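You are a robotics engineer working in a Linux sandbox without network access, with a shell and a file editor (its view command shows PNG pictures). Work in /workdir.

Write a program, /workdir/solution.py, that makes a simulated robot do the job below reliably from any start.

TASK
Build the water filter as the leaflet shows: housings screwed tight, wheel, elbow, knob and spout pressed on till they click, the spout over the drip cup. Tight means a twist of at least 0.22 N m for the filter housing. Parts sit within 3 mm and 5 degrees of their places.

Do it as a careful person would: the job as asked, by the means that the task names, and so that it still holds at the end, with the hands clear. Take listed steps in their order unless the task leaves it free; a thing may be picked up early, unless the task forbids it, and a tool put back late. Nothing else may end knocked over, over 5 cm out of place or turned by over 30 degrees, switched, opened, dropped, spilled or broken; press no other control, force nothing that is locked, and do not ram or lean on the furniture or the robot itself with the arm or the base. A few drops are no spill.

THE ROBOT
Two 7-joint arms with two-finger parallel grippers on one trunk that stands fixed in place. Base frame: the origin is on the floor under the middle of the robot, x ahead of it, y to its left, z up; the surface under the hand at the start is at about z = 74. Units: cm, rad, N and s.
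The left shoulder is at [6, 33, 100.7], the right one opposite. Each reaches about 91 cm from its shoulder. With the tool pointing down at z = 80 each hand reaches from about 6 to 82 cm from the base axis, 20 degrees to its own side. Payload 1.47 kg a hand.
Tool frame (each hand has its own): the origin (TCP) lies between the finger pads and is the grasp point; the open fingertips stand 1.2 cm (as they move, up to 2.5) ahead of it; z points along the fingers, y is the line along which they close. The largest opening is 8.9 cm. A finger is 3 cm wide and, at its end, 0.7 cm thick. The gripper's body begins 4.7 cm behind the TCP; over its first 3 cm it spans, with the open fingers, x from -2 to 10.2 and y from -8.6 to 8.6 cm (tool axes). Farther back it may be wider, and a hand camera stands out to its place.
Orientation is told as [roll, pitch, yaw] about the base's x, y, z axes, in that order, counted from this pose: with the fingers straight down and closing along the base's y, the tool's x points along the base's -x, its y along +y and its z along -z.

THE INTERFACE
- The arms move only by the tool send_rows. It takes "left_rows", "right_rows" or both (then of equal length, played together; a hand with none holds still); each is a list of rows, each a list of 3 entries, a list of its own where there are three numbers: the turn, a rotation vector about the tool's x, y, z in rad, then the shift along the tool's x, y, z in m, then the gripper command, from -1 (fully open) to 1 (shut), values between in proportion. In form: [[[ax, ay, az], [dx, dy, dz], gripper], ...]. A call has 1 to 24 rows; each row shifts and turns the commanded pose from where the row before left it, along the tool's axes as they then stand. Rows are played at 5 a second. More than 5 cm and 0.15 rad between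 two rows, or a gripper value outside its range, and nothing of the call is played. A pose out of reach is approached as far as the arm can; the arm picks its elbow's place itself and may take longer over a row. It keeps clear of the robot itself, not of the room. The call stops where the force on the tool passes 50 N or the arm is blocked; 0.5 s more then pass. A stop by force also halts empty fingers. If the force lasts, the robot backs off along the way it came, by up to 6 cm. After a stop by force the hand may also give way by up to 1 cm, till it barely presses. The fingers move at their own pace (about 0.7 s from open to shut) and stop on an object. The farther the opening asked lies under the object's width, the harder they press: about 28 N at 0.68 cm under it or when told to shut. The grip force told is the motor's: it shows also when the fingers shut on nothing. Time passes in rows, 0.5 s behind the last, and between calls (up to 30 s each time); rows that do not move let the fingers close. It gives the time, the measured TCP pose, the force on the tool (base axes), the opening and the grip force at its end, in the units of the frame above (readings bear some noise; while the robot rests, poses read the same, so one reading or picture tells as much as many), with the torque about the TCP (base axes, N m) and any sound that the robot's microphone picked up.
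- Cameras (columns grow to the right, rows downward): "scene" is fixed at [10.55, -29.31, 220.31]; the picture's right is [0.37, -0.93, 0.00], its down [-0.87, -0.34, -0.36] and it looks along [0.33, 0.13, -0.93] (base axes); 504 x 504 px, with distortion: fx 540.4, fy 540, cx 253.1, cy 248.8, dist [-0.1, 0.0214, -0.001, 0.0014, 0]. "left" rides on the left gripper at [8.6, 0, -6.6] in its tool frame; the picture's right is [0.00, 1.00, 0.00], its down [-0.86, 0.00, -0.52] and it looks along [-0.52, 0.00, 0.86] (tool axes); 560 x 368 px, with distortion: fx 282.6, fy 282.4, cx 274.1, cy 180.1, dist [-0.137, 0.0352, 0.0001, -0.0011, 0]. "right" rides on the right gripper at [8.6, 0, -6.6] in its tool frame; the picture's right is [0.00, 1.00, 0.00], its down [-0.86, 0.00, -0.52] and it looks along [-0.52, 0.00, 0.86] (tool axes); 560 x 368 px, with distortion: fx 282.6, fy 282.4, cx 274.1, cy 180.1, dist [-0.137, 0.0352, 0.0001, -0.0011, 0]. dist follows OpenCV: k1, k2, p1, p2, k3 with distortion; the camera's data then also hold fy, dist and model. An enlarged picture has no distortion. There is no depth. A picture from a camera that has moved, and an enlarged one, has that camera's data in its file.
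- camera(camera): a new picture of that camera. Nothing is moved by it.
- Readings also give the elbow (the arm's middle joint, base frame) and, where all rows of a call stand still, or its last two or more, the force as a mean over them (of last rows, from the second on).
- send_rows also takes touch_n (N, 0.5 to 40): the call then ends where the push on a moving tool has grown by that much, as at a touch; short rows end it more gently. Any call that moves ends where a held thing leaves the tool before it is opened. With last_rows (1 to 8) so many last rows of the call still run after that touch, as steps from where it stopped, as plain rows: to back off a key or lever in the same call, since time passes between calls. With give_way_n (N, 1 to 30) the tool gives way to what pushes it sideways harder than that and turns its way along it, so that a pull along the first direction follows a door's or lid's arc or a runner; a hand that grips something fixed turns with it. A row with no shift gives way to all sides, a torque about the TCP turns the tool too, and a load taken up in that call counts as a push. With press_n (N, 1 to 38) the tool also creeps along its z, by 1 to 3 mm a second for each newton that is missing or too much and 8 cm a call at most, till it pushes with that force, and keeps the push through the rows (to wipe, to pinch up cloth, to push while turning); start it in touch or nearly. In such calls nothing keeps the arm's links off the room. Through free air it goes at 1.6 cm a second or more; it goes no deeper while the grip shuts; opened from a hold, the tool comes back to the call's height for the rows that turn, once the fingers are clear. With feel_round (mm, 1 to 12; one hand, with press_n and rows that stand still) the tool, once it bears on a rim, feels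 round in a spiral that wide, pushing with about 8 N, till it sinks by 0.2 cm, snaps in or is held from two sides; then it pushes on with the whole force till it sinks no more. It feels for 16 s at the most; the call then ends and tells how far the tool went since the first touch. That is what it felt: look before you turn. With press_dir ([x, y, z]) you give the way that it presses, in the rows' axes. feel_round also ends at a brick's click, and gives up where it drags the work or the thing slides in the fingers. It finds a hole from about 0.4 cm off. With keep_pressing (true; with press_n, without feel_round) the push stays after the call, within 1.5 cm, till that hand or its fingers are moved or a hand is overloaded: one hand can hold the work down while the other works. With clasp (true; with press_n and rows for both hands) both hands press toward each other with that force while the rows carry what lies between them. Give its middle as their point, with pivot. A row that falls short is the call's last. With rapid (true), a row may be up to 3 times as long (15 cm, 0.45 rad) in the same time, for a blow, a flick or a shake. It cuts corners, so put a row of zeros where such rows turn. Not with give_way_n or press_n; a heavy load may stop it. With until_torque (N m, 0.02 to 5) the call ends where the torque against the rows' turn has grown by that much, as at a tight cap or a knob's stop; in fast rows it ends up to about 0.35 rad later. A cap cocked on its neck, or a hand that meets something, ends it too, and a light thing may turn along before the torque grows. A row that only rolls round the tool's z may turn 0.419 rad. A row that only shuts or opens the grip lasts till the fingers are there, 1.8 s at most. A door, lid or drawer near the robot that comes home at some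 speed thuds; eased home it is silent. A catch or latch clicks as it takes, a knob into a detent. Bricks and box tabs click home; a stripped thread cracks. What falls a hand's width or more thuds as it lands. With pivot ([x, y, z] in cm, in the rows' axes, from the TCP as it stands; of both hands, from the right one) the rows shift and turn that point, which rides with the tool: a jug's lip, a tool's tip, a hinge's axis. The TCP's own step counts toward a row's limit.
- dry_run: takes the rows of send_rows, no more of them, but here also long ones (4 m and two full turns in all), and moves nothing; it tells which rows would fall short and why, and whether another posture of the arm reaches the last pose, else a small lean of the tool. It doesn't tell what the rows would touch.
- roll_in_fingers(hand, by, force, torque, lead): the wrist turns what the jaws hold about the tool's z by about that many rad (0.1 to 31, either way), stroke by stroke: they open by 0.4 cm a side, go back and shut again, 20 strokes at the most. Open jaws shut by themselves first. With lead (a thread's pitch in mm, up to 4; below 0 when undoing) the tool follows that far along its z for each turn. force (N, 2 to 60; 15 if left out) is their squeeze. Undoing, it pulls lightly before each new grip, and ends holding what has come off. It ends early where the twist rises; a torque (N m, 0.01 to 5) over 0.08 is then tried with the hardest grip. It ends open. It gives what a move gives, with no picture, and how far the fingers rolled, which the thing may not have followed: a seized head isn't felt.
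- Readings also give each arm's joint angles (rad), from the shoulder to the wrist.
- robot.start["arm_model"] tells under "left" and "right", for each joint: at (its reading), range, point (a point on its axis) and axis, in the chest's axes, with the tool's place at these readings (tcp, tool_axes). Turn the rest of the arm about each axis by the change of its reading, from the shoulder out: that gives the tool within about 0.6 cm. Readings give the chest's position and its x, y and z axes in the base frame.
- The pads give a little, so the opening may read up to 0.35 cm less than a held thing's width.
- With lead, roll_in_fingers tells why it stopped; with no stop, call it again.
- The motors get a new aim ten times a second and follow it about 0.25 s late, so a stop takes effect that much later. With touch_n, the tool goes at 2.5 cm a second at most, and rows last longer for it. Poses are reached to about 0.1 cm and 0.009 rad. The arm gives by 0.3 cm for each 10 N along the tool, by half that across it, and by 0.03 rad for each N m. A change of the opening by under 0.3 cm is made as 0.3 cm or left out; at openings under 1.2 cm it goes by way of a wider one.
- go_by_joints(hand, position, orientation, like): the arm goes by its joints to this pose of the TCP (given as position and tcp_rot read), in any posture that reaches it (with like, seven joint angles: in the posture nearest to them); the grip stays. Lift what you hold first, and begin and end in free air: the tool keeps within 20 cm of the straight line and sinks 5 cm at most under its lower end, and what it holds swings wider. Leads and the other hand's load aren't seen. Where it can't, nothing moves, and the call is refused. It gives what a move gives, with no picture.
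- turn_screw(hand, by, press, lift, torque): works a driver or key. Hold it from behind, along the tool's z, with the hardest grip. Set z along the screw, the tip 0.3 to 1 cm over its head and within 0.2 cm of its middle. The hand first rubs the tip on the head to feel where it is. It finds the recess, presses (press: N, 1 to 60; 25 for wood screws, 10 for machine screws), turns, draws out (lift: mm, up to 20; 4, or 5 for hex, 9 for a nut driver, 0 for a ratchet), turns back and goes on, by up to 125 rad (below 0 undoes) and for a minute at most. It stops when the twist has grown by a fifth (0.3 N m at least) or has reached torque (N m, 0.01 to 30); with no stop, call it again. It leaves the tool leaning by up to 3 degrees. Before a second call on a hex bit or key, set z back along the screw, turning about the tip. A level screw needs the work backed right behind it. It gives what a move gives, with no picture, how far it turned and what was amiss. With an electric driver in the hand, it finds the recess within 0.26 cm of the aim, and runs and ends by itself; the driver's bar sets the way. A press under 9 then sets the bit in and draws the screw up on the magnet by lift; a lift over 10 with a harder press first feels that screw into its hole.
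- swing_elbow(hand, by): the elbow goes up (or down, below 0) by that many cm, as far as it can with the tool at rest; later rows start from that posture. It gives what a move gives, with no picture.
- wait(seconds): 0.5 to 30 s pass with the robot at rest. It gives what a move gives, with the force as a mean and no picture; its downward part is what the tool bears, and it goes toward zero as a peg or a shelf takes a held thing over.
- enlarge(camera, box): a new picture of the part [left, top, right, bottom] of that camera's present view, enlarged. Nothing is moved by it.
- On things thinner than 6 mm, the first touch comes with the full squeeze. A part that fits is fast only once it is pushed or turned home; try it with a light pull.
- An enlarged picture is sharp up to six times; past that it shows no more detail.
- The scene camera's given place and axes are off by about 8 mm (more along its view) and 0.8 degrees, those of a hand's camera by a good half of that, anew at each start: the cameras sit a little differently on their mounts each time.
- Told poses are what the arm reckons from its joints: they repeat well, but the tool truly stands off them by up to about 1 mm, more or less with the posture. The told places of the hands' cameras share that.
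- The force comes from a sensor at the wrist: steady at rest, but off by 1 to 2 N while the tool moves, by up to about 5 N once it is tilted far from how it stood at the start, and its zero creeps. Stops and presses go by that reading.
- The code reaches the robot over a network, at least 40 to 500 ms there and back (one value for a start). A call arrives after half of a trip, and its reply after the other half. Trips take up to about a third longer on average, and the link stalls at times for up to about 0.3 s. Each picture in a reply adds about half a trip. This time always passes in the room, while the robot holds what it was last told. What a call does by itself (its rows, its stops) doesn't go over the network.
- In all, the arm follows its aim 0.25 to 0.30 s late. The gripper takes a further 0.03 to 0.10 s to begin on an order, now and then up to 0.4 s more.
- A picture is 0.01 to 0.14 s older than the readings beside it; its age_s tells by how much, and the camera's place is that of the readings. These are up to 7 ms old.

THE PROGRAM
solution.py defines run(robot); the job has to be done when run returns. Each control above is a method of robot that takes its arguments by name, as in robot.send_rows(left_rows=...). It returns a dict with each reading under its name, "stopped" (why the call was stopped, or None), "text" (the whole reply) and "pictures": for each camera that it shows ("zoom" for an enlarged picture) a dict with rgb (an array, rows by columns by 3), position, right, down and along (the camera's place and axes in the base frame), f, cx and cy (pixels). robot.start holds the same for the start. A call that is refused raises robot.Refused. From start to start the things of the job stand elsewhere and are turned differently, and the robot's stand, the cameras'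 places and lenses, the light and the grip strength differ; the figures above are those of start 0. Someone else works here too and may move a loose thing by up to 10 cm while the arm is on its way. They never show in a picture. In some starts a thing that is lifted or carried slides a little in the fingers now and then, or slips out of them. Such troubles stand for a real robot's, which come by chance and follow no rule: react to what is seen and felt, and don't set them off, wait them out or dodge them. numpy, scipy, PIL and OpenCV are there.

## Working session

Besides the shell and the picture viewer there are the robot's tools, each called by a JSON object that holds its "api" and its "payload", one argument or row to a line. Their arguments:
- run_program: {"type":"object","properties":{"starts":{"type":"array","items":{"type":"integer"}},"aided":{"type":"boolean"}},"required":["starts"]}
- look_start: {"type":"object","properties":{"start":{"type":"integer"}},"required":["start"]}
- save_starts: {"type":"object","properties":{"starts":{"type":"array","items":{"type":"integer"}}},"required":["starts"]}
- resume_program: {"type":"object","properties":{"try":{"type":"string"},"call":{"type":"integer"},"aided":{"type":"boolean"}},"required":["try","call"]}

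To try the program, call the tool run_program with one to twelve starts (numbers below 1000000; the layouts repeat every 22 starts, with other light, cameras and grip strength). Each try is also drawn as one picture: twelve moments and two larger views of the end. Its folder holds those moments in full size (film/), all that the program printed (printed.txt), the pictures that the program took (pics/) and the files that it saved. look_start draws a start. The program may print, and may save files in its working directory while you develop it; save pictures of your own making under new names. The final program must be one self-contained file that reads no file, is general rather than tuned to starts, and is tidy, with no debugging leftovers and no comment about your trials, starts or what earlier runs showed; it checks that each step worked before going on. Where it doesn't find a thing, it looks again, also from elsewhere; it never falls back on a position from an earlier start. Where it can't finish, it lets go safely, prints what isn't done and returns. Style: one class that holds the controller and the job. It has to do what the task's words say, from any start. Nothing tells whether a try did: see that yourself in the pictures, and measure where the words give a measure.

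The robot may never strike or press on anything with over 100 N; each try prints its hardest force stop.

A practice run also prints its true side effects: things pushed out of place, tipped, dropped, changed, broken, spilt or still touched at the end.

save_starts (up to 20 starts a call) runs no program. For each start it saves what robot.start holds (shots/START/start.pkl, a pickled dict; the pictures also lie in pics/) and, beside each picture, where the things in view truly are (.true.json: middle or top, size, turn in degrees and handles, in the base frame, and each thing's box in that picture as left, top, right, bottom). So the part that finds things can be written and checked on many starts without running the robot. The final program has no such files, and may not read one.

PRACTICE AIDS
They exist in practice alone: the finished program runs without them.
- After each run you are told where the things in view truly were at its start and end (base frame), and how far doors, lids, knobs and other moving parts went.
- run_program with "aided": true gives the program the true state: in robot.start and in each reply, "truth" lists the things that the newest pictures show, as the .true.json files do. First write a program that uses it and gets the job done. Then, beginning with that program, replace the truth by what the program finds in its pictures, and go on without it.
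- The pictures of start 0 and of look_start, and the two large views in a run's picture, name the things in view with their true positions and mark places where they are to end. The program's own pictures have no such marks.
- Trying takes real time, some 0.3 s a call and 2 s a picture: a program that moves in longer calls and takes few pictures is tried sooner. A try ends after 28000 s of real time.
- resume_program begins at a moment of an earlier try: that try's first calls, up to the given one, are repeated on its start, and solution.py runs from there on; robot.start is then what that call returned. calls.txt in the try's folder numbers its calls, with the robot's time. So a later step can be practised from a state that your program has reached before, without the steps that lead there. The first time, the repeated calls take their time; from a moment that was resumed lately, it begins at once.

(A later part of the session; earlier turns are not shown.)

```bash
cd /workdir; cat src/e_robot.py src/g_handling.py
```

```text
# ---------------------------------------------------------------- the robot and its job

class Failure(Exception):
    """A step did not work; suspect is a thing that may not be as it was thought to be."""

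    def __init__(self, text, suspect=None):
        super().__init__(text)
        self.suspect = suspect


class Refusal(Failure):
    """The robot would not do a call."""


class FilterBuilder:
    def __init__(self, robot):
        self.robot, self.state = robot, robot.start
        self.arms = {hand: arm_of(robot.start, hand) for hand in HANDS}
        self.openings = dict.fromkeys(HANDS, WIDEST)
        self.lenses = {hand: lens_of(robot.start["pictures"][hand], self.tool(hand)) for hand in HANDS}
        self.things, self.filled, self.fast, self.perches = [], [], [], []
        self.base = self.room = self.load = None
        self.hand, self.spout_swings = HANDS[0], 0
        self.ground = np.full(FLOOR_SIZE, 200, np.float32)
        (x0, x1), (y0, y1) = cells_of(np.array([[-30, -48], [78, 50]]))
        self.ground[x0:x1, y0:y1] = TABLE + 16

    # ------------------------------------------------------------ moving

    def call(self, control, **arguments):
        """Uses a control; tells why it stopped, if it did."""
        try:
            self.state = {**self.state, **getattr(self.robot, control)(**arguments)}
        except self.robot.Refused as refusal:
            raise Refusal(f"{control} was refused ({refusal})") from refusal
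        if self.heard("pop") and self.load is None and self.fast and self.fast[-1].clicks:
            loosened = self.fast.pop()
            self.set_filled([seat for seat in self.filled if seat is not loosened])
        if self.heard("snap|click") and self.load is not None and self.open_seats()[0].clicks:
            self.fast.append(self.open_seats()[0])
        return self.state["stopped"]

    def heard(self, sound):
        return re.search(rf"heard:.*\b({sound})", self.state["text"]) is not None

    def tool(self, hand):
        axes = Rotation.from_euler("xyz", self.state[f"{hand}_tcp_rot"]).as_matrix() @ FINGERS_DOWN
        return pose(self.state[f"{hand}_position"], axes)

    def joints(self, hand):
        return np.array(self.state[f"{hand}_joint angles"])

    def gap(self, hand):
        return self.state[f"{hand}_finger_gap"]

    def downward(self, hand):
        """The way down, in the tool's axes."""
        return (-self.tool(hand)[2, :3]).tolist()

    def others(self, *left_out):
        return [thing for thing in self.things if not among(thing, left_out)]

    def relief(self, *left_out):
        return relief_of(self.ground, self.others(self.load, *left_out))

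    def send(self, hand, steps, **options):
        """Plays turns and shifts in the tool's axes; tells why they stopped, if they did."""
        grip = float(np.clip(1 - 2 * self.openings[hand] / WIDEST, -1, 1))
        rows = [[[float(a) for a in twist], [float(d) / 100 for d in shift], grip] for twist, shift in steps]
        for first in range(0, len(rows), 24):
            if self.call("send_rows", **{f"{hand}_rows": rows[first:first + 24]}, **options):
                break
        return self.state["stopped"]

    def pass_through(self, hand, tools, **options):
        """Moves the tool through a close row of poses, the first of which it has."""
        steps = [inverse(first) @ second for first, second in zip(tools, tools[1:])]
        return self.send(hand, [(turn_vector(step[:3, :3]), step[:3, 3]) for step in steps], **options)

    def glide(self, hand, goal, step=2.5, **options):
        """Moves the tool on a straight line."""
        tool = self.tool(hand)
        twist, shift = turn_vector(goal[:3, :3] @ tool[:3, :3].T), (goal - tool)[:3, 3]
        shares = np.linspace(0, 1, int(max(np.linalg.norm(shift) / step, np.linalg.norm(twist) / 0.12)) + 2)
        return self.pass_through(hand, [nudged(tool, share * np.r_[shift, twist], tool[:3, 3]) for share in shares], **options)

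    def set_opening(self, hand, opening):
        self.openings[hand] = np.clip(opening, 0, WIDEST)
        self.send(hand, [STILL])

    def travel(self, hand, joints, tool=None):
        """Takes the arm to a posture, clear of all that is known to be in the way."""
        for other in HANDS:
            if other != hand and np.abs(parked(self.joints(other)) - self.joints(other))[:6].max() > 0.1:
                self.follow(other, parked(self.joints(other)), None)
        self.follow(hand, joints, tool)

    def follow(self, hand, goal, tool):
        arm, carried = self.arms[hand], hand_points(self.gap(hand))[::2]
        self.hand = hand
        if self.load is not None and self.load.hand == hand:
            carried = np.vstack([carried, carry(self.load.in_hand, self.load.kind.shape.skin[:300])])
        cost, route = best_route(arm, self.relief(), self.joints(hand), goal, carried)
        self.note("route" if cost < 400 else "ROUTE", hand, round(cost))
        stops = [stop for a, b in zip(route, route[1:]) if effort(a, b) > 0
                 for stop in np.linspace(a, b, int(np.abs(b - a)[:6].max() / 1.3) + 2)[1:]]
        for stop in stops:
            self.go_to(hand, stop, tool if tool is not None and stop is stops[-1] else tools_at(arm, stop)[0])

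    def go_to(self, hand, joints, tool, splits=2):
        """Takes the arm straight to a posture by its joints; where that is refused, in halves, and at last by rows."""
        arm, start = self.arms[hand], self.joints(hand)
        angles = Rotation.from_matrix(tool[:3, :3] @ FINGERS_DOWN).as_euler("xyz")
        try:
            self.call("go_by_joints", hand=hand, position=tool[:3, 3].tolist(), orientation=angles.tolist(), like=joints.tolist())
        except Refusal:
            self.note("by rows", splits, start, joints, tool[:3, 3], angles)
            if splits:
                self.go_to(hand, (start + joints) / 2, tools_at(arm, (start + joints) / 2)[0], splits - 1)
                self.go_to(hand, joints, tool, splits - 1)
            else:
                postures = np.linspace(start, joints, int(max(np.abs(joints - start).sum() / 0.12, effort(start, joints) / 1.5)) + 2)
                self.pass_through(hand, [self.tool(hand), *tools_at(arm, postures[1:])])
        if self.state["stopped"] or np.linalg.norm((self.tool(hand) - tool)[:3, 3]) > 2:
            raise Failure(f"the {hand} arm was stopped on its way")

    # ------------------------------------------------------------ looking

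    def picture(self, hand):
        """A new view from a hand's camera."""
        self.call("camera", camera=hand)
        if self.load is not None:
            self.load.frame = self.tool(self.load.hand) @ self.load.in_hand
        return view_of(self.state["pictures"][hand], self.lenses[hand], self.tool(hand), self.gap(hand))

    def look_at(self, point, distance, hands=HANDS, earlier=()):
        """A view of the point: from overhead where that can be, and unlike the earlier ones."""
        ways = [Z] + [turn(Z * around) @ turn(Y * lean) @ Z for lean in (0.35, 0.7) for around in EIGHTHS]
        cameras = np.array([pose(point + distance * way, axes_along(-way, turn(Z * roll) @ Y) @ turn(-0.1 * X))
                            for way in ways for roll in EIGHTHS])
        relief, options = self.relief(), []
        sight = point + (cameras[:, None, :3, 3] - point) * np.linspace(0.2, 1, 25)[:, None]
        costs = 4 * (1 + cameras[:, 2, 2]) + crowding(self.relief()[..., :1] * (len(self.things) > 0), sight, [6.0])
        for view in earlier:
            costs += 4 * (1 - np.linalg.norm(cameras[:, :3, 3] - view.told[:3, 3], axis=1) / (0.6 * distance)).clip(0)
            costs += 1.5 * (cameras[:, :3, 0] @ view.told[:3, 0]).clip(0)
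        for hand in hands:
            arm, tools = self.arms[hand], cameras @ inverse(self.lenses[hand].told)
            total = costs + 2 * (1 + tools[:, 2, 2]) + BLOCKED * ((arm.side * tools[:, 1, 3] < -CROSSING) | (tools[:, 0, 3] < 25))
            total += crowding(relief, spread(tools, hand_points(self.gap(hand))[::3]), (0, 0, BLOCKED, 5), 3.0)
            live = np.flatnonzero(total < BLOCKED)
            if len(live):
                joints, strain = postures_for(arm, relief, tools[live])
                total = total[live] + strain + effort(self.joints(hand), joints) / 80
                options.append((total.min(), hand, joints[total.argmin()], tools[live[total.argmin()]]))
        cost, hand, joints, tool = min(options, key=lambda option: option[0], default=(BLOCKED,) * 4)
        if cost >= BLOCKED and distance < 50:
            return self.look_at(point, distance + 6, hands, earlier)
        if cost >= BLOCKED:
            raise Failure(f"no view of {np.round(point[:2])}")
        self.travel(hand, joints, tool)
        return self.picture(hand)

    # ------------------------------------------------------------ handling

    def holding(self):
        """Whether the fingers still stand on the load."""
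        return abs(self.gap(self.hand) - self.load.grasp.width) < 0.45

    def check_hold(self):
        if not self.holding():
            raise Failure(f"the {self.load.kind.name} left the fingers")

    def load_frame(self):
        return self.tool(self.hand) @ self.load.in_hand

    def refit_load(self, view):
        """Fits the load's pose in the fingers to a new view."""
        load, (x, y, z) = self.load, view.tool[:3, :3].T
        self.among_others([view], load)

        def fitted(start, play, handicap):
            freedoms = freedoms_of([0.3 * x, 0.03 * y, 0.06 * play * Z], [0.015 * play * y, 0.01 * play * x, 0.01 * play * z])
            frame = fit_edges([view], load.kind.shape, start, freedoms, 0.2 + 0.1 * play, 0.12)[0]
            self.note("load", (frame - load.frame)[:3, 3] @ view.tool[:3, :3], turn_vector(frame[:3, :3] @ load.frame[:3, :3].T) @ view.tool[:3, :3], round(agreement([view], load.kind, frame) - handicap, 2))
            return agreement([view], load.kind, frame) - handicap, frame

        fits = [fitted(load.frame, 1, 0), fitted(load.frame, 6, 0.04), fitted(shifted(load.frame, -0.6 * Z), 4, 0.07)]
        if max(score for score, _ in fits) < FAIR:
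            swung = [nudged(load.frame, np.r_[0, 0, 0, angle * y], view.tool[:3, 3]) for angle in (-0.2, -0.1, 0.1, 0.2)]
            slid = [shifted(load.frame, -way * up) for up in (Z, load.frame[:3, :3] @ load.came_from[2, :3]) for way in (1.3, 2.2)]
            fits += [fitted(start, 2, 0.15) for start in swung] + [fitted(start, 4, 0.1) for start in slid]
        frame = max((LIKELY, fits[0][1]), *fits, key=lambda fit: fit[0])[1]
        self.check_hold()
        load.frame, load.in_hand = frame, inverse(view.tool) @ frame

    def roomy_opening(self, thing, tool, width, plays):
        """The widest of these openings for which the fingers have room beside a thing."""
        relief, openings = self.relief(thing), np.minimum(width + np.array(plays), WIDEST).round(1)
        costs = [crowding(relief, carry(tool, hand_points(opening)), (BLOCKED, 1, 0, 0)) for opening in openings]
        costs = np.array(costs) - 0.5 * np.array(plays)
        return openings[costs.argmin() if costs.min() < BLOCKED / 2 else -1]

    def take(self, move):
        """Grips a thing where a last look from above it shows it to be."""
        thing, hand, grasp = move.thing, move.hand, move.grasp
        self.note("TAKE", thing.kind.name, hand, "cost", round(move.cost, 1), "lean", round(np.degrees(angle_between(move.frame[:3, :3] @ grasp.tool[:3, 2], -Z))), "w", grasp.width, thing.frame[:3, 3])
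        thing.frame, tool = move.frame, move.frame @ grasp.tool
        self.set_opening(hand, self.roomy_opening(thing, tool, grasp.width, (2.4, 2.0, 1.6, 1.3, 1.0)))
        self.travel(hand, move.joints, raised(tool, HOVER))
        self.expect(thing, self.picture(hand))
        self.glide(hand, raised(thing.frame @ grasp.tool, 3.5), touch_n=12)
        if self.state["stopped"] or self.glide(hand, thing.frame @ grasp.tool, 0.6, touch_n=6):
            shun(thing.kind, grasp)
            raise Failure(f"the fingers met something on their way to the {thing.kind.name}", thing)
        self.set_opening(hand, 0)
        self.load, thing.hand, thing.grasp, thing.came_from = thing, hand, grasp, thing.frame
        thing.in_hand = inverse(self.tool(hand)) @ thing.frame
        thing.in_hand[1, 3] = inverse(grasp.tool)[1, 3]
        if grasp.is_rough and not is_round(thing.kind, thing.frame):
            grasp.width = max(self.gap(hand), 0.9)
        if not self.holding():
            shun(thing.kind, grasp)
            raise Failure(f"the fingers did not close on the {thing.kind.name}")

    def lift(self, rise):
        if self.glide(self.hand, shifted(self.tool(self.hand), Z * rise), 1.5, touch_n=15) or not self.holding():
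            raise Failure(f"the {self.load.kind.name} did not come up")

    def bring_over(self, goals, rise):
        """Carries the load to above the handiest of the goals, which it returns."""
        load = self.load
        held = SimpleNamespace(tool=inverse(load.in_hand), width=load.grasp.width)
        grasps = [held, load.grasp] if np.abs(held.tool - load.grasp.tool).max() < 0.3 else [held]
        for cost, end, joints in zip(*reach_for(self.arms[load.hand], self.relief(), shifted(goals, 0.25 * Z), grasps, (0, 0.7), rise)):
            if cost < BLOCKED:
                self.travel(load.hand, joints)
                return goals[end]
        raise Failure(f"the {load.kind.name} cannot be brought to its place")

    def move_load(self, frame, step=2.5, **options):
        return self.glide(self.hand, frame @ inverse(self.load.in_hand), step, **options)

    def lower(self, goal, beyond, force=5):
        """Lowers the load to the goal and on, till it touches; tells how far above the goal it is then."""
        self.move_load(shifted(goal, -Z * beyond), 0.2, touch_n=force)
        self.check_hold()
        self.note("height", (self.load_frame() - goal)[:3, 3])
        return (self.load_frame() - goal)[2, 3]

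    def push(self, force, spiral):
        """Presses the load down; with a spiral (in mm), it first feels round for the way in."""
        options = {"feel_round": spiral} if spiral else {}
        self.send(self.hand, [STILL] * (3 if spiral else 5), press_n=force, press_dir=self.downward(self.hand), **options)
        self.check_hold()

    def centre_load(self, goal):
        """Works off what little the arm has left the load beside the goal."""
        for _ in range(8):
            rest = (goal - self.load_frame())[:3, 3] * (1, 1, 0)
            if np.linalg.norm(rest) > 0.045:
                self.glide(self.hand, shifted(self.tool(self.hand), 0.8 * rest), touch_n=5)

    def let_go(self):
        load, tool = self.load, self.tool(self.hand)
        load.frame, self.load = self.load_frame(), None
        plays = (0.5,) if load.kind is RING else (2.4, 1.6, 1.0, 0.7)
        self.set_opening(self.hand, self.roomy_opening(load, tool, load.grasp.width, plays))
        backed = [] if lifts_off(load, tool, self.openings[self.hand]) else [tool @ pose(-5 * Z)]
        for stop in (*backed, raised([tool, *backed][-1], HOVER)):
            if self.glide(self.hand, stop, 1.5, touch_n=6):
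                raise Failure(f"the fingers caught on the {load.kind.name}", load)

    def set_down(self, goals):
        """Puts the load down on the table, at one of the goals."""
        load = self.load
        goal = self.bring_over(goals, 3)
        self.refit_load(self.picture(self.hand))
        if self.move_load(shifted(goal, 0.8 * Z), touch_n=8) or self.lower(goal, 0.8) > 0.6:
            raise Failure(f"something is in the way of the {load.kind.name}")
        self.let_go()
        load.frame, load.flat, load.score = goal, True, SURE
        self.expect(load, self.picture(self.hand))

    def turn_in_place(self, move, turns):
        """Grips a thing and takes it through these turns about its own axis."""
        self.take(move)
        tools = move.thing.frame @ turns @ inverse(move.thing.in_hand)
        if self.pass_through(self.hand, tools, touch_n=12):
            raise Failure(f"the {move.thing.kind.name} does not turn")
        self.let_go()
        self.expect(move.thing, self.picture(self.hand))

    def insert(self, seat):
        """Lowers the load into its seat, aiming by what the hand's camera shows of both."""
        goal = self.bring_over(goals_at(self.base, seat), seat.depth + 2.5)
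        on_base, leeway = inverse(self.base.frame) @ goal, 0.3 if seat.kind is HOUSING else 0.9 if seat.kind is RING else 0.5
        for spiral in (3, 4, 5, 5):
            for _ in range(2):
                view = self.picture(self.hand)
                self.refit_load(view)
                self.expect(self.base, view, reach=0.3)
                goal = self.base.frame @ on_base
                self.note("off", (goal - self.load.frame)[:3, 3])
                self.move_load(shifted(goal, Z * (seat.depth + 0.4)), 1.0, touch_n=8)
            height = self.lower(goal, 0.0 if seat.kind is RING else 0.6)
            if height > leeway and seat.kind is not RING:
                self.push(8, spiral)
                if seat.kind is SPOUT and not self.has_clicked(seat):
                    self.refit_load(self.picture(self.hand))
                height = (self.load_frame() - goal)[2, 3]
                self.note("height", height)
            is_astray = seat.kind is SPOUT and np.linalg.norm((self.load_frame() - goal)[:2, 3]) > 0.7
            if self.has_clicked(seat) or height < leeway + 0.2 and not is_astray:
                return goal
            self.lift(seat.depth + 1.5 - height)
        raise Failure(f"the {seat.kind.name} does not go into its place")

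    def press_ring_down(self, ring, seat):
        """Nudges the low side of a ring to the collar that it hangs on, and wipes the high side off it. Tells if it could."""
        out, middle = unit(-ring.frame[:3, 2] * ring.frame[2, 2] * (1, 1, 0)), carry(self.base.frame, seat.frame[:3, 3])
        astray = max((middle - middle_of(ring)) @ out, 0)
        wide, move = round(min(6.2 + 2 * astray, WIDEST), 1), None
        for height in (0.3, 2.2):
            spot = thing_at(astride(wide), pose(middle + height * Z, axes_along(Z, out)))
            move = move or best_move(self.arms, spot, self.relief(ring))
        if move is None:
            return False
        hand, on_base = move.hand, inverse(self.base.frame) @ move.frame @ move.grasp.tool
        self.set_opening(hand, wide)
        self.travel(hand, move.joints)
        self.expect(self.base, self.picture(hand), reach=0.2)
        low, height = self.base.frame @ on_base, move.frame[2, 3] - middle[2]
        high = shifted(low, (3 - height) * Z)
        self.glide(hand, high, touch_n=8)
        if height < 1 and not self.glide(hand, low, 0.4, touch_n=4):
            self.set_opening(hand, 5.5)
            self.set_opening(hand, wide)
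            astray = 0
        high = shifted(high, -(0.25 + astray) * out) @ pose(Z * (fingertip(wide) - fingertip(4.8)))
        self.glide(hand, high, 1.0, touch_n=8)
        self.set_opening(hand, 4.8)
        self.glide(hand, shifted(high, -1.4 * Z), 0.1, touch_n=2)
        self.glide(hand, shifted(self.tool(hand), (0.55 + astray) * out), 0.03, press_n=4, press_dir=self.downward(hand))
        self.note("height of ring", '%.1f/%.1f/%.2f/%.2f' % (wide, height, astray, (self.tool(hand) - high)[2, 3] + 3))
        self.glide(hand, shifted(self.tool(hand), HOVER * Z), touch_n=20)
        self.check_placed(ring, self.base.frame @ seat.frame)
        return True

    def press_home(self, seat):
        """Pushes the load on, harder and harder, till it clicks; the tall spout may cant, and is worked straight."""
        pushes = ((16, 0), (22, 0), (22, 3), (28, 5)) if seat.kind is SPOUT else ((16, 0), (22, 0), (28, 0), (36, 0))
        for force, spiral in pushes:
            if not self.has_clicked(seat):
                self.push(force, spiral)

    def screw_tight(self, housing, seat):
        move = best_move(self.arms, housing, self.relief(housing), choice=straight_grasps(HOUSING))
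        if move is None:
            raise Failure("the housing cannot be gripped from above")
        self.take(move)
        for _ in range(3):
            if self.call("roll_in_fingers", hand=self.hand, by=31, torque=TIGHT, lead=1.8):
                break
        if "torque asked" in (self.state["stopped"] or ""):
            self.fast.append(seat)
        self.let_go()
        self.check_placed(housing, self.base.frame @ seat.frame)
```

```bash
cd /workdir; cat src/f_finding.py
```

```text
    def among_others(self, views, thing=None):
        """The views, told what may hide this thing in them."""
        for view in views:
            view.blockers = [(other.kind.shape, other.frame) for other in self.others(thing)]
        return views

    def views_of(self, point, distance, count=2, hands=HANDS):
        views = []
        for _ in range(count):
            views.append(self.look_at(point, distance, hands, views))
        return views

    def close_views(self, thing):
        return self.views_of(middle_of(thing), 19 + np.ptp(thing.kind.shape.skin, axis=0).max() / 2)

    def look_round(self, earlier=()):
        """Views that cover the table, unlike the earlier ones."""
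        views = []
        for hand, spots in (("right", ((46, -30), (82, -32), (80, -30), (56, -4))),
                            ("left", ((56, 4), (80, 30), (82, 32), (46, 28)))):
            for spot in spots:
                near = [view for view in views[-1:] if spot[0] > 70] + list(earlier[len(views):len(views) + 1])
                views.append(self.look_at(np.array([*spot, TABLE]), 42, [hand], near))
        for _ in range(3):
            unseen = (np.abs(MAP - [64, -6]) < [34, 52]).all(-1)
            for view in views:
                pixels, steepness = from_above(view, 0)
                unseen &= (sample(view.clear, pixels) == 0) | (steepness < 0.55)
            unseen = cv2.GaussianBlur(np.float32(unseen), (0, 0), 4 / MAP_CELL)
            if unseen.max() > 0.2:
                spot = MAP[np.unravel_index(unseen.argmax(), MAP_SIZE)].clip((40, -44), (88, 40))
                views.append(self.look_at(np.array([*spot, TABLE]), 40, earlier=views))
        return views

    def loose(self, kind=None):
        """The known parts that are not built in; all, or those of a kind."""
        return [thing for thing in self.things if thing.kind is (kind or thing.kind) and thing.kind.grasps]

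    def open_seats(self):
        return [seat for seat in SEATS if not among(seat, self.filled)]

    def has_clicked(self, seat):
        return seat.clicks and among(seat, self.fast)

    def set_filled(self, seats):
        self.filled, self.base.kind = seats, built(seats)

    def lacking(self, kind):
        return sum(seat.kind is kind for seat in self.open_seats()) - len(self.loose(kind))

    def in_doubt(self):
        return any(self.lacking(seat.kind) for seat in SEATS) or any(thing.score < SURE for thing in self.loose())

    def accept(self, found):
        """Adds the best of these finds, as far as parts are lacking."""
        for thing in sorted(found, key=lambda thing: -thing.score):
            if self.lacking(thing.kind) and not overlaps(thing, self.loose()):
                self.things.append(thing)

    def search(self, views, within=True, tumbled=False):
        """Adds those of the lacking parts that the views show for sure, and returns the likely finds."""
        likely = []
        for group in SEARCH_ORDER:
            wanted = [kind for kind in group if self.lacking(kind)]
            maps_at = colour_maps(views, self.things, self.room) if wanted else None
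            for kind in wanted:
                taken = footprints([thing for thing in self.things if thing.kind is not STAND], 0.4)
                allowed = (self.room == 0) & (tumbled | (MAP[..., 0] > 28)) & within & (~taken | (kind is SPOUT))
                found = find(self.among_others(views), maps_at, kind, self.lacking(kind), allowed, tumbled)
                self.note("found", kind.name, *['(%.1f %.1f %.1f) up %.1f s %.2f' % (*t.frame[:3, 3], t.frame[2, 2], t.score) for t in found[:4]])
                likely += found[:self.lacking(kind) + 2]
                self.accept(thing for thing in found if thing.score > SURE)
        return likely

    def confirm(self):
        """Has a closer look at the parts that were not seen for sure, and at those that may stand higher than they seem to."""
        doubtful = [thing for thing in self.loose() if thing.score < SURE
                    or thing.kind.raised and thing.frame[2, 2] > 0.9 and thing.frame[2, 3] < TABLE + 0.3]
        looks = [(self.views_of(middle_of(thing), 26), footprints([thing], 4)) for thing in doubtful]
        self.things = self.others(*doubtful)
        self.accept([thing for views, within in looks for thing in self.search(views, within)])

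    def find_base(self, views):
        """Finds the base in the views; where they do not show it, more are added from elsewhere."""
        kind = built(self.filled)
        self.things = self.others(self.base)
        for _ in range(3):
            found = find(self.among_others(views), colour_maps(views, [], self.room), kind, 1, self.room == 0)
            if found:
                self.base = found[0]
                self.things.append(self.base)
                return
            views += self.look_round(views)
        raise Failure("the base is not to be seen")

    def calibrate(self, views, distance):
        """Adds two views of the base for each hand, and fits the base and the cameras' places on the hands to all."""
        middle = carry(self.base.frame, STAGES[1] + 4 * Z)
        for hand in sorted(HANDS, key=lambda hand: hand != self.hand):
            views += self.views_of(middle, distance, 2, [hand])
        for reach in (0.8, 0.3, 0.15):
            self.base.frame = fit_edges(self.among_others(views, self.base), BASE.shape, self.base.frame,
                                        freedoms_of([X, Y], [Z * 0.03]), reach, 0.4, list(self.lenses.values()))[0]
        self.note("lenses", *[lens.error * [1, 1, 1, 20, 20, 20] for lens in self.lenses.values()])

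    def survey(self):
        """Finds the room, the kit and the true places of the cameras on the hands."""
        views = self.look_round()
        self.room = room_of(bare_table(views)[0])
        self.find_base(views)
        self.ground = TABLE + on_floor(np.maximum(self.room, 14))
        self.calibrate(views, 27)
        self.room = room_of(bare_table(views)[0])
        kits = next_kit(self.among_others(views), self.room)
        self.things, self.room = self.things + kits, np.maximum(self.room, far_corner(kits))
        self.accept(self.search(views))
        self.ground = ground_of(views, self.things, self.room)
        self.calibrate(views, 17)
        self.confirm()
        if self.in_doubt():
            views += self.look_round(views)
            self.review(views)
        for spout in self.loose(SPOUT):
            guess = shifted(spout.frame, Z * (TABLE - spout.frame[2, 3]))
            self.things.append(thing_at(STAND, settled(self.among_others(views), STAND, [guess], 0.5)[0]))
        self.ground = ground_of(views, self.things, self.room)

    def refit(self, thing, views, reach=0.4, loosely=False):
        """Fits a thing's place to new views, loosely its height and tilt too; tells if they allow that it is there."""
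        shape, size = thing.kind.shape, thing.kind.shape.half.max()
        views = [view for view in self.among_others(views, thing) if len(faces_shown(view, thing.kind, thing.frame)) > 8 + size
                 and len(visible_edges(view, shape, thing.frame, 0.3)[0]) > 8 + 2 * size]
        if not views:
            return True
        turns = [] if is_round(thing.kind, thing.frame) else [Z * reach / size / 3]
        freedoms = freedoms_of([reach * X, reach * Y], turns)
        if loosely:
            freedoms = freedoms_of([0.1 * X, 0.1 * Y, reach * Z], [0.03 * X, 0.03 * Y, *turns])
        swings = (0, -0.13, 0.13, -0.3, 0.3) if among(thing.kind, (ELBOW, SPOUT)) and thing.frame[2, 2] > 0.9 else (0,)
        frames = [fit_edges(views, shape, thing.frame @ yawed((0, 0, 0), swing), freedoms, reach, min(size ** 0.5 / 10, 0.25))[0]
                  for swing in swings]
        scores = [agreement(views, thing.kind, frame) - 0.05 * (swing != 0) for frame, swing in zip(frames, swings)]
        frame, score = frames[np.argmax(scores)], max(scores)
        if len(swings) > 1: self.note("swings", np.array(scores), np.degrees([heading((inverse(thing.frame) @ f)[:, 0]) for f in frames]))
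        self.note("refit", thing.kind.name, (frame - thing.frame)[:3, 3], round(score, 2))
        is_there = score > max(LIKELY, thing.score * (0.4 if thing is self.base else 0.5))
        thing.frame, thing.score = (frame, max(score, thing.score)) if is_there else (thing.frame, 0.0)
        return is_there

    def expect(self, thing, view, **options):
        if not self.refit(thing, [view], **options):
            raise Failure(f"the {thing.kind.name} is not where it should be", thing)

    def check_placed(self, thing, frame):
        """Looks how a part sits that the hand has just left at this pose on the base."""
        view, on_base = self.picture(self.hand), inverse(self.base.frame) @ frame
        thing.frame, thing.flat, thing.score = frame, False, SURE
        self.expect(self.base, view, reach=0.2)
        thing.frame = self.base.frame @ on_base
        if thing.kind is RING:
            views = self.among_others([view, self.look_at(frame[:3, 3], 22, [self.hand], [view])], thing)
            hanging = np.vstack([thing.frame @ turns_of(6) @ pose(at, turn(tilt * X))
                                 for at, tilt in ((0.6 * Z, 0.25), (Z - 0.45 * Y, 0.4))])
            thing.frame, thing.score = best_fit(views, RING, [thing.frame, *hanging])
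            if thing.score < FAIR:
                raise Failure("the sealing ring is not where it should be", thing)
        else:
            self.expect(thing, view, loosely=True)
        self.note("PLACED", thing.kind.name, (inverse(self.base.frame) @ thing.frame)[:3, 3], "tilt", np.degrees(angle_between(thing.frame[:3, 2], Z)).round(1),
                  "yaw", np.degrees(heading((inverse(self.base.frame) @ thing.frame)[:, 0])).round(1), round(thing.score, 2))

    def shows_in_seat(self, seat, views, default):
        """How well the views bear out a part in this seat; the default where they cannot tell."""
        frame = self.base.frame @ seat.frame
        for view in views:
            view.blockers = [(BASE.shape, self.base.frame), *((thing.kind.shape, thing.frame) for thing in self.loose()),
                             *((other.kind.shape, self.base.frame @ other.frame) for other in self.filled if other is not seat)]
        showing = [view for view in views if unblocked(view, carry(frame, seat.kind.shape.skin[:60])).mean() > 0.4]
        if not showing:
            return default
        return agreement(showing, seat.kind, fit_edges(showing, seat.kind.shape, frame, freedoms_of(0.1 * np.eye(3)), 0.2)[0])

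    def is_still_in(self, seat, views):
        """Tells if a seat's part is there; where the views do not bear that out, close ones decide."""
        self.note("SEATS", seat.kind.name, self.shows_in_seat(seat, views, None))
        if self.shows_in_seat(seat, views, 1) > LIKELY:
            return True
        close = self.close_views(thing_at(seat.kind, self.base.frame @ seat.frame))
        self.refit(self.base, close, 0.6)
        self.note("SEATS", seat.kind.name + " close", self.shows_in_seat(seat, close, None))
        return self.shows_in_seat(seat, close, 1) > 0.22

    def check_seats(self, views):
        """Counts a seat as open again where its part has gone."""
        kept = []
        for seat in self.filled[::-1]:
            is_covered = any(np.linalg.norm((other.frame - seat.frame)[:2, 3]) < 1 for other in kept)
            if is_covered or self.is_still_in(seat, views):
                kept.insert(0, seat)
        self.set_filled(kept)

    def fallen(self, views, kind, point, reach, hints=()):
        """The likeliest pose near the point of a lacking part, in whatever way it lies."""
        heights = relief_of(TABLE + on_floor(200 * np.sign(self.room)), self.things)[..., 0]
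        thing = find_fallen(self.among_others(views), kind, heights, point, reach, hints)
        self.note("FALLEN", kind.name, middle_of(thing), "tilt", np.degrees(angle_between(thing.frame[:3, 2], Z)).round(), round(thing.score, 2), "flat", thing.flat, "reach", reach)
        return thing

    def examine(self, finds):
        """Has a close look at finds, the likeliest first, and adds those that it bears out, as they prove to lie."""
        examined = []
        for thing in sorted(finds, key=lambda thing: -thing.score):
            same_kind = [other for other in examined if other.kind is thing.kind]
            if thing.score > LIKELY and self.lacking(thing.kind) and not overlaps(thing, self.loose() + same_kind):
                self.things.append(thing)
                views = self.close_views(thing)
                self.things = self.others(thing)
                examined.append(self.fallen(views, thing.kind, middle_of(thing), 3, [thing.frame]))
                examined[-1].is_examined = True
                self.accept(other for other in examined[-1:] if other.score > SURE + 0.05)
        self.accept(thing for thing in examined if thing.score > FAIR)

    def examine_anew(self, thing):
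        self.things, thing.score = self.others(thing), SURE
        self.examine([thing])

    def verify(self, thing, views):
        """Tells if a thing lies as it was known to; where the views do not bear that out, close ones are added."""
        points = carry(thing.frame, thing.kind.shape.skin[:30])
        showing = [view for view in self.among_others(views, thing) if unblocked(view, points).mean() > 0.6]
        if thing.score and self.refit(thing, showing and best_views(showing, thing.frame, thing.kind), loosely=not thing.flat):
            return True
        views += self.close_views(thing)
        return self.refit(thing, views[-2:], loosely=not thing.flat)

    def review(self, views, point=None):
        """Checks what is known against the views, and searches anew for all parts in doubt, also round the point."""
        stood = self.base.frame
        if not self.verify(self.base, views):
            self.find_base(views + self.look_round(views))
        if np.abs(self.base.frame - stood).max() > 0.2:
            self.refit(self.base, self.views_of(middle_of(self.base), 28), 0.8)
        for thing in self.loose():
            self.verify(thing, views)
        self.check_seats(views)
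        finds = [thing for thing in self.loose() if thing.score < SURE]
        self.things = self.others(*finds)
        for seat in filter(lambda seat: self.lacking(seat.kind), self.open_seats()):
            finds.append(thing_at(seat.kind, self.base.frame @ seat.frame, self.shows_in_seat(seat, views, 0), flat=False))
            if point is not None and seat is last_seat(seat.kind):
                finds.append(self.fallen(views, seat.kind, point, 14))
        known = self.others()
        finds += self.search(views, tumbled=True)
        self.things = known
        self.examine(finds)

    def look_again(self, point, suspect):
        """Brings what is known up to date: round the point, then on the whole table and along the base."""
        if among(suspect, self.loose()):
            self.examine_anew(suspect)
        views = self.views_of(point * (1, 1, 0) + Z * (TABLE + 3), 31, 3)
        self.review(views, point)
        if self.in_doubt():
            self.review(self.look_round(views))
        for along in (-10, 10):
            if self.in_doubt():
                point = carry(self.base.frame, (along, 0, 3))
                self.review(self.views_of(point, 31, 4), point)

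    def note(self, *words):
        pass
```

```bash
cd /workdir; cat src/b_parts.py
```

```text
# ---------------------------------------------------------------- the kit

COLOURS = {  # brightness, warmth and greenness beside the table's wood: means, then spreads
    "wood": ((-0.1, 0.03, 0.0), (0.7, 0.17, 0.06)), "white": ((0.4, -0.5, -0.04), (0.35, 0.18, 0.06)),
    "grey": ((-0.3, -0.6, -0.05), (0.35, 0.15, 0.06)), "black": ((-0.75, -0.53, -0.06), (0.45, 0.18, 0.06)),
    "glass": ((0.05, -0.72, -0.03), (0.3, 0.18, 0.06)), "chrome": ((0.1, -0.48, -0.04), (0.7, 0.22, 0.07)),
    "blue": ((-0.4, -1.42, -0.1), (0.5, 0.35, 0.12)), "red": ((-0.25, 0.4, -0.36), (0.5, 0.3, 0.14)),
    "orange": ((-0.25, 0.48, -0.1), (0.5, 0.2, 0.07)), "yellow": ((0.0, 0.65, 0.3), (0.5, 0.35, 0.14)),
    "green": ((-0.5, -0.8, 0.45), (0.5, 0.35, 0.2))}
UPRIGHT, SIDE, OTHER_SIDE, OVER = (0, 0, 0), (0, 90, 0), (0, -90, 0), (0, 180, 0)


def hold(width, span, floors, spins=(0.0,), at=(0, 0, 0), turned=(0, 0, 0), cost=0.0, is_firm=True):
    """A line that the jaws can close on: its width, its span, and the floors the fingers may reach down to.

    A part can be pressed home only by a firm hold.
    """
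    return SimpleNamespace(width=width, span=span, floors=floors, spins=spins, cost=cost, is_firm=is_firm,
                           frame=pose(at, turn(np.radians(turned))))


def clears(shape, tool, gap):
    """Whether the hand, at this pose in a shape's frame, stays off the shape."""
    return distance_to(hand_shape(gap), carry(inverse(tool), shape.skin[:500])).min() > 0


def grasps_of(shape, holds, leans=range(-90, 91, 15), setbacks=(0, 0.75, 1.5)):
    """The tool poses in which a shape can be gripped, the best first."""
    grasps = []
    for hold, lean, back in product(holds, np.radians(leans), setbacks):
        side, tip, axes = 1 if lean >= 0 else -1, fingertip(hold.width), turn(Y * lean) @ FINGERS_DOWN
        for (rank, floor), spin in product(enumerate(hold.floors), hold.spins):
            corner = np.array([side * (1.55 * np.cos(2 * lean) + back), 0, floor])
            tool = pose(corner - axes @ [-1.55 * side, 0, tip], axes)
            x, _, z = carry(inverse(tool), np.outer(np.linspace(*hold.span, 20), Z)).T
            covered = np.mean((np.abs(x) < 1.3) & (z < tip) & (z > tip - 4.3))
            tool = hold.frame @ yawed((0, 0, 0), spin) @ tool
            if covered > 0.45 and clears(shape, tool, hold.width + 0.3):
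                cost = hold.cost + 0.5 * rank + 1.5 * abs(lean) + 0.3 * (side < 0) + 0.5 * back + 2 * (1 - covered)
                grasps.append(SimpleNamespace(tool=tool, width=hold.width, cost=cost, is_firm=hold.is_firm, is_rough=False))
    return sorted(grasps, key=lambda grasp: grasp.cost)


def shun(kind, failed):
    """Makes a grasp that went wrong, and those like it, a later choice."""
    for grasp in kind.grasps:
        grasp.cost += 2 * (grasp.width == failed.width and np.abs(grasp.tool - failed.tool)[:3, :3].max() < 0.4)
    kind.grasps.sort(key=lambda grasp: grasp.cost)


def straight_grasps(kind):
    return [grasp for grasp in kind.grasps if grasp.tool[2, 2] < -0.999]


def rough_grasps(thing):
    """Grasps across a thing's outline as it lies, from any side; it may turn as the jaws close."""
    points, holds = carry(thing.frame, thing.kind.shape.skin), []
    low, top = points[:, 2].min(), points[:, 2].max()
    floor = max(low + 0.2, (low + top) / 2 - 0.6)
    for spin, offset in product(np.arange(12) * np.pi / 12, (0, -0.7, 0.7)):
        x, y, _ = (points @ turn(Z * spin)).T
        if np.ptp(y) < WIDEST - 1.2:
            middle = turn(Z * spin) @ (x.mean() + offset, (y.min() + y.max()) / 2, 0)
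            holds.append(hold(round(np.ptp(y), 1), (floor, min(top, floor + 2)), (floor,), (spin, spin + np.pi), middle,
                              cost=np.ptp(y) + 2 * abs(offset)))
            holds[-1].frame = inverse(thing.frame) @ holds[-1].frame
    grasps = grasps_of(thing.kind.shape, holds, (0, 15, 30, -30, 45), [0])
    return [SimpleNamespace(**{**vars(grasp), "is_rough": True}) for grasp in grasps]


def kind(name, holds=(), symmetry=24, rests=(UPRIGHT,), tumbles=(), raised=(), reversible=False, **solids):
    """A kind of thing, with its solids by colour.

    rests are the turns that it may be laid out in on the table, tumbles those that it may fall into,
    raised the heights at which it may stand on a holder, twins the moves after which it looks the same.
    """
    shape = shape_of([solid for group in solids.values() for solid in group])
    coats = [skin(shape_of(group), 0.2) for group in solids.values()]
    tints = np.repeat([list(COLOURS).index(colour) for colour in solids], [len(coat) for coat in coats])
    order = np.random.default_rng(0).permutation(len(tints))
    shape.skin, shape.tints = np.vstack(coats)[order], tints[order]
    rests, tumbles = ([pose(-Z * (shape.skin @ tilt[2]).min() * (tilt[2, 2] < 1), tilt) for tilt in map(turn, np.radians(turns))]
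                      for turns in (rests, tumbles))
    flips = [np.eye(4), pose(Z * shape.skin[:, 2].max(), turn(Y * np.pi))][:1 + reversible]
    return SimpleNamespace(name=name, solids=solids, shape=shape, middle=shape.skin.mean(0), symmetry=symmetry,
                           rests=rests, tumbles=tumbles, raised=[pose(Z * height) for height in raised],
                           grasps=grasps_of(shape, holds), twins=np.vstack([flip @ turns_of(symmetry) for flip in flips]))


def astride(width):
    """A kind of thing whose grasps set the lower edges of the fingertips down beside it, this far apart."""
    spot = kind("spot to press round", symmetry=2, grey=[tube(0, 0.1, 0.1)])
    for lean in np.radians((0, 15, -15, 30, -30, 50)):
        axes = turn(Y * lean) @ FINGERS_DOWN
        tool = pose(-axes @ (-1.55 * np.sign(lean), 0, fingertip(width)), axes)
        spot.grasps.append(SimpleNamespace(tool=tool, width=width, cost=4 * abs(lean)))
    return spot


def bend(middle, radius, first, last, thickness):
    """A pipe's bend in the y-z plane, as short tubes."""
    angles = np.linspace(first, last, 5)
    knots = middle + radius * np.c_[0 * angles, np.cos(angles), np.sin(angles)]
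    return [tube(0, np.linalg.norm(b - a), thickness, at=a, along=b - a, has_rims=False) for a, b in zip(knots, knots[1:])]


STAGES = [np.array([x, 0.6, 0]) for x in (-10.83, -2.53, 5.77)]
INLET, OUTLET = np.array([-16.22, 0.6, 0]), np.array([13.59, 2.0, 0])
VALVE, HOLDER = np.array([16.02, -2.79, 0]), np.array([13.59, -8.4, 0])

BASE = kind("base", symmetry=1,
            white=[box((-18.02, -4.75, 0.45), (18.02, 4.75, 2.52)), box((-17.7, -4.44, 2.5), (17.7, 4.44, 2.8), has_rims=False),
                   tube(2.8, 4.7, 1.09, 0.6, OUTLET), tube(2.8, 4.32, 0.99, 0.48, INLET),
                   tube(0.3, 1.4, 3.43, 2.96, HOLDER), tube(0.3, 0.7, 2.96, at=HOLDER, has_rims=False),
                   *(tube(2.8, 4.29, 2.24, 1.93, at) for at in STAGES)],
            blue=[tube(2.8, 4.57, 0.61, at=at) for at in STAGES],
            chrome=[tube(2.8, 3.2, 0.86, at=VALVE), tube(3.2, 4.23, 0.4, at=VALVE)])
RING = kind("sealing ring", [hold(0.98, (0.08, 0.5), (0.08,), (0, np.pi), Y * 2.26)], raised=[1.2], reversible=True,
            red=[tube(0, 0.4, 2.78, 2.32)])
SEDIMENT, CARBON, MINERAL = (
    kind(f"{name} cartridge", [hold(3.56, (4.4, 7), (4.4,)), hold(3.56, (2.4, 5), (2.4,), cost=1.0)], rests=[UPRIGHT, SIDE],
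         reversible=True, **{colour: [tube(0, 6.87, 1.78, 0.64)]})
    for name, colour in (("sediment", "white"), ("carbon", "black"), ("mineral", "orange")))
CAP = kind("cartridge cap", [hold(1.38, (1.25, 2.15), (1.25,)), hold(4.32, (0.25, 1), (0.25,), cost=1.0),
                             hold(4.32, (-0.75, 0), (-0.75, -1.2), turned=OVER, cost=2.0)], tumbles=[(0, 144, 0)],
           blue=[*hollow(0, 0.98, 2.16, 1.88, 0.68), tube(0.98, 2.12, 0.68)])
HOUSING = kind("filter housing", [hold(5.5, (7.1, 9.25), (7.1,)), hold(5.38, (3.6, 6.2), (3.6,), cost=1.0),
                                  hold(5.38, (-3.4, -0.8), (-3.4,), turned=OVER, cost=2.0)], rests=[UPRIGHT, SIDE],
               glass=[tube(0, 6.97, 2.69)], white=[tube(6.97, 9.3, 2.75), tube(9.3, 10.72, 0.59)])
BAR = kind("top bar", [hold(2.56, (1.2, 2.75), (1.2,), np.arange(6) * np.pi / 6)], symmetry=2, tumbles=[(90, 0, 0)],
           blue=[tube(0, 2.72, 1.3, 0.64), *(solid for side in (-1, 1) for solid in (
               tube(0, 1.12, 1.3, 0.64, X * side * 8.3), box((side * 4.15 - 3.1, -0.79, 0.1), (side * 4.15 + 3.1, 0.79, 1.04))))])
KNOB = kind("knob", [hold(2.34, (0.5, 2.0), (0.5,)), hold(2.34, (-1.5, 0), (-1.5,), turned=OVER, cost=2.0)],
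            rests=[UPRIGHT, SIDE], tumbles=[OVER], green=hollow(0, 1.98, 1.17, 0.4, 1.3))
WHEEL = kind("wheel", [hold(3.2, (1.1, 2.1), (1.1, 0.5)), hold(3.2, (-2.05, -1.05), (-2.05, -2.7), turned=OVER, cost=2.0),
                       hold(2.15, (-0.5, 0.5), (-0.7,), at=Z * 1.07, turned=(90, 0, 0), cost=2.5)],
             rests=[UPRIGHT, SIDE, OVER], raised=[1.4], yellow=[tube(0, 1.0, 0.59), tube(1.0, 2.11, 1.61)])
ELBOW = kind("elbow", [hold(1.8, (1.6, 3.5), (1.6,), (np.pi / 2, -np.pi / 2)),
                       hold(3.3, (2.0, 3.35), (1.6, 1.0, 0.4), (0, np.pi), Y * 0.74, cost=0.5),
                       *(hold(3.3, (-0.6, 0.6), (-0.75,), (0, np.pi), (0, 0.74, 2.67), side, 1.5) for side in (SIDE, OTHER_SIDE)),
                       *(hold(3.55, (-0.45, 0.45), (-0.75,), (np.pi / 2, -np.pi / 2), Z * 1.78, side, 2.5) for side in (SIDE, OTHER_SIDE)),
                       *(hold(width, (-0.35, 0.35), (-0.75,), (spin, spin + np.pi), at, side, 3.0) for side in (SIDE, OTHER_SIDE)
                         for width, spin, at in ((1.0, 0, Z * 0.35), (1.46, np.pi / 2, (0, 1.9, 2.67))))],
             symmetry=1, rests=[SIDE, OTHER_SIDE], raised=[1.13],
             grey=[tube(0, 1.27, 0.5), tube(1.27, 3.55, 0.9),
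                   tube(0.6, 2.05, 0.63, at=Z * 2.67, along=Y, has_rims=False),
                   tube(2.05, 2.39, 0.73, at=Z * 2.67, along=Y, has_rims=False)])
COLLAR = kind("spout collar", [hold(3.54, (0.25, 1.3), (0.25,)), hold(3.54, (-1.3, 0), (-1.3,), turned=OVER, cost=2.0)],
              tumbles=[(0, 111, 0), OVER], chrome=[tube(0, 1.3, 1.75, 1.13), tube(1.3, 1.92, 1.42, 1.13)])
CUP = kind("drip cup", [hold(5.82, (0.9, 2.15), (0.9,)), hold(5.82, (-1.6, 0), (-1.6,), turned=OVER, cost=2.0)],
           tumbles=[SIDE, OVER], grey=hollow(2.13, 0, 2.91, 2.6, 1.83))
GRID = kind("drip grid", [hold(5.1, (1.7, 2.55), (1.9, 0.5)), hold(5.1, (-2, 0), (-2,), turned=OVER, cost=2.0)],
            tumbles=[SIDE, OVER], chrome=hollow(0, 2.5, 2.54, 2.3, 2.3))
SPOUT = kind("spout", [hold(1.2, (7.6, 10.6), (7.5,), [-np.pi / 2]), hold(1.2, (7.6, 10.6), (7.5,), [np.pi / 2], cost=5.0),
                       *(hold(1.2, (12.4, 13.6), (11.5,), (np.pi / 2, -np.pi / 2), Y * y, cost=2.0, is_firm=False) for y in (-4.5, -6.5)),
                       hold(1.2, (5, 7.5), (5,), (0, np.pi), cost=6.0, is_firm=False),
                       *(hold(1.2, (-0.3, 0.4), (-0.45,), (spin, spin + np.pi), at, side, 9.0, False) for side in (SIDE, OTHER_SIDE)
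                         for spin, at in ((np.pi / 2, (0, -5.2, 13)), (0, (0, -10.5, 9.4)), (0, Z * 9)))],
             symmetry=1, rests=[SIDE, OTHER_SIDE], raised=[0.6],
             chrome=[tube(0, 1.8, 0.6), tube(1.8, 2.3, 1.3), tube(2.3, 2.55, 1.06), tube(2.55, 10, 0.6, has_rims=False),
                     *bend(np.array([0, -3, 10]), 3, 0, np.pi / 2, 0.6),
                     tube(3, 7.5, 0.6, at=Z * 13, along=-Y, has_rims=False),
                     *bend(np.array([0, -7.5, 10]), 3, np.pi / 2, np.pi, 0.6),
                     tube(8.4, 10, 0.6, at=Y * -10.5, has_rims=False)])
NECK = SPOUT.shape.skin[SPOUT.shape.skin[:, 2] > 2.6]
STAND = kind("spout's stand", symmetry=1, wood=[box((-2.55, -17.8, 0), (2.55, 2.5, 2.4))],
             black=[tube(2.4, 2.41, 0.56, at=Y * -9.7), tube(2.4, 2.41, 0.66, at=Y * -15.2)])
NEXT_KIT = kind("kit next to the filter's", symmetry=1, wood=[box((-1.7, -4.9, 0), (6.6, 16, 2.4))],
                green=[tube(2.4, 7.7, 0.5, at=Y * y) for y in (0, 6, 12)],
                chrome=[tube(2.4, top, radius, at=(4.7, y, 0), has_rims=False)
                        for top, radius in ((10, 1.3), (14.9, 0.7)) for y in (-3.1, 2.9, 8.9)],
                white=[box((12.6, -8.2, 0), (21.1, -3.8, 8.2)), box((12.5, 0.1, 0), (24.7, 16, 1.5))])
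SEARCH_ORDER = [[BAR, RING, CAP, MINERAL, KNOB, WHEEL, HOUSING], [CUP, SEDIMENT, CARBON, GRID, COLLAR], [ELBOW, SPOUT]]


def thing_at(kind, frame, score=1.0, flat=True):
    """A thing as it is known: where it is, how sure that is, and whether it rests on the table or a holder."""
    return SimpleNamespace(kind=kind, frame=frame, score=score, flat=flat, is_examined=False)


def among(item, items):
    return any(item is other for other in items)


def seat(kind, at, height, depth, drop=0.0, clicks=False):
    """A part's place on the base, how deep it goes in there, and how far above it the fingers let go."""
    frame = pose(at + Z * height)
    return SimpleNamespace(kind=kind, frame=frame, frames=frame @ turns_of(kind.symmetry), depth=depth, drop=drop, clicks=clicks)


TIGHT = 0.3
SEATS = [*(seat(RING, at, 2.8, 0.2, drop=1.65) for at in STAGES),
         *(seat(kind, at, 2.8, 1.8) for kind, at in zip((SEDIMENT, CARBON, MINERAL), STAGES)),
         *(seat(CAP, at, 9.0, 0.8) for at in STAGES),
         *(seat(HOUSING, at, 3.3, 7.5, drop=0.6) for at in STAGES),
         seat(BAR, STAGES[1], 12.68, 1.4), seat(KNOB, VALVE, 3.1, 1.2, clicks=True),
         seat(ELBOW, INLET, 3.05, 1.3, clicks=True), seat(WHEEL, STAGES[1], 14.45, 1.0, clicks=True),
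         seat(COLLAR, OUTLET, 2.8, 1.95), seat(CUP, HOLDER, 0.77, 0.7), seat(GRID, HOLDER, 1.15, 1.8),
         seat(SPOUT, OUTLET, 2.9, 1.9, clicks=True)]


def built(seats):
    """The base with a part in each of these seats, as one kind of thing."""
    solids = dict(BASE.solids)
    for seat in seats:
        for colour, group in seat.kind.solids.items():
            solids[colour] = solids.get(colour, []) + [solid._replace(frame=seat.frame @ solid.frame) for solid in group]
    return kind("base", symmetry=1, **solids)


def last_seat(kind):
    return [seat for seat in SEATS if seat.kind is kind][-1]
```

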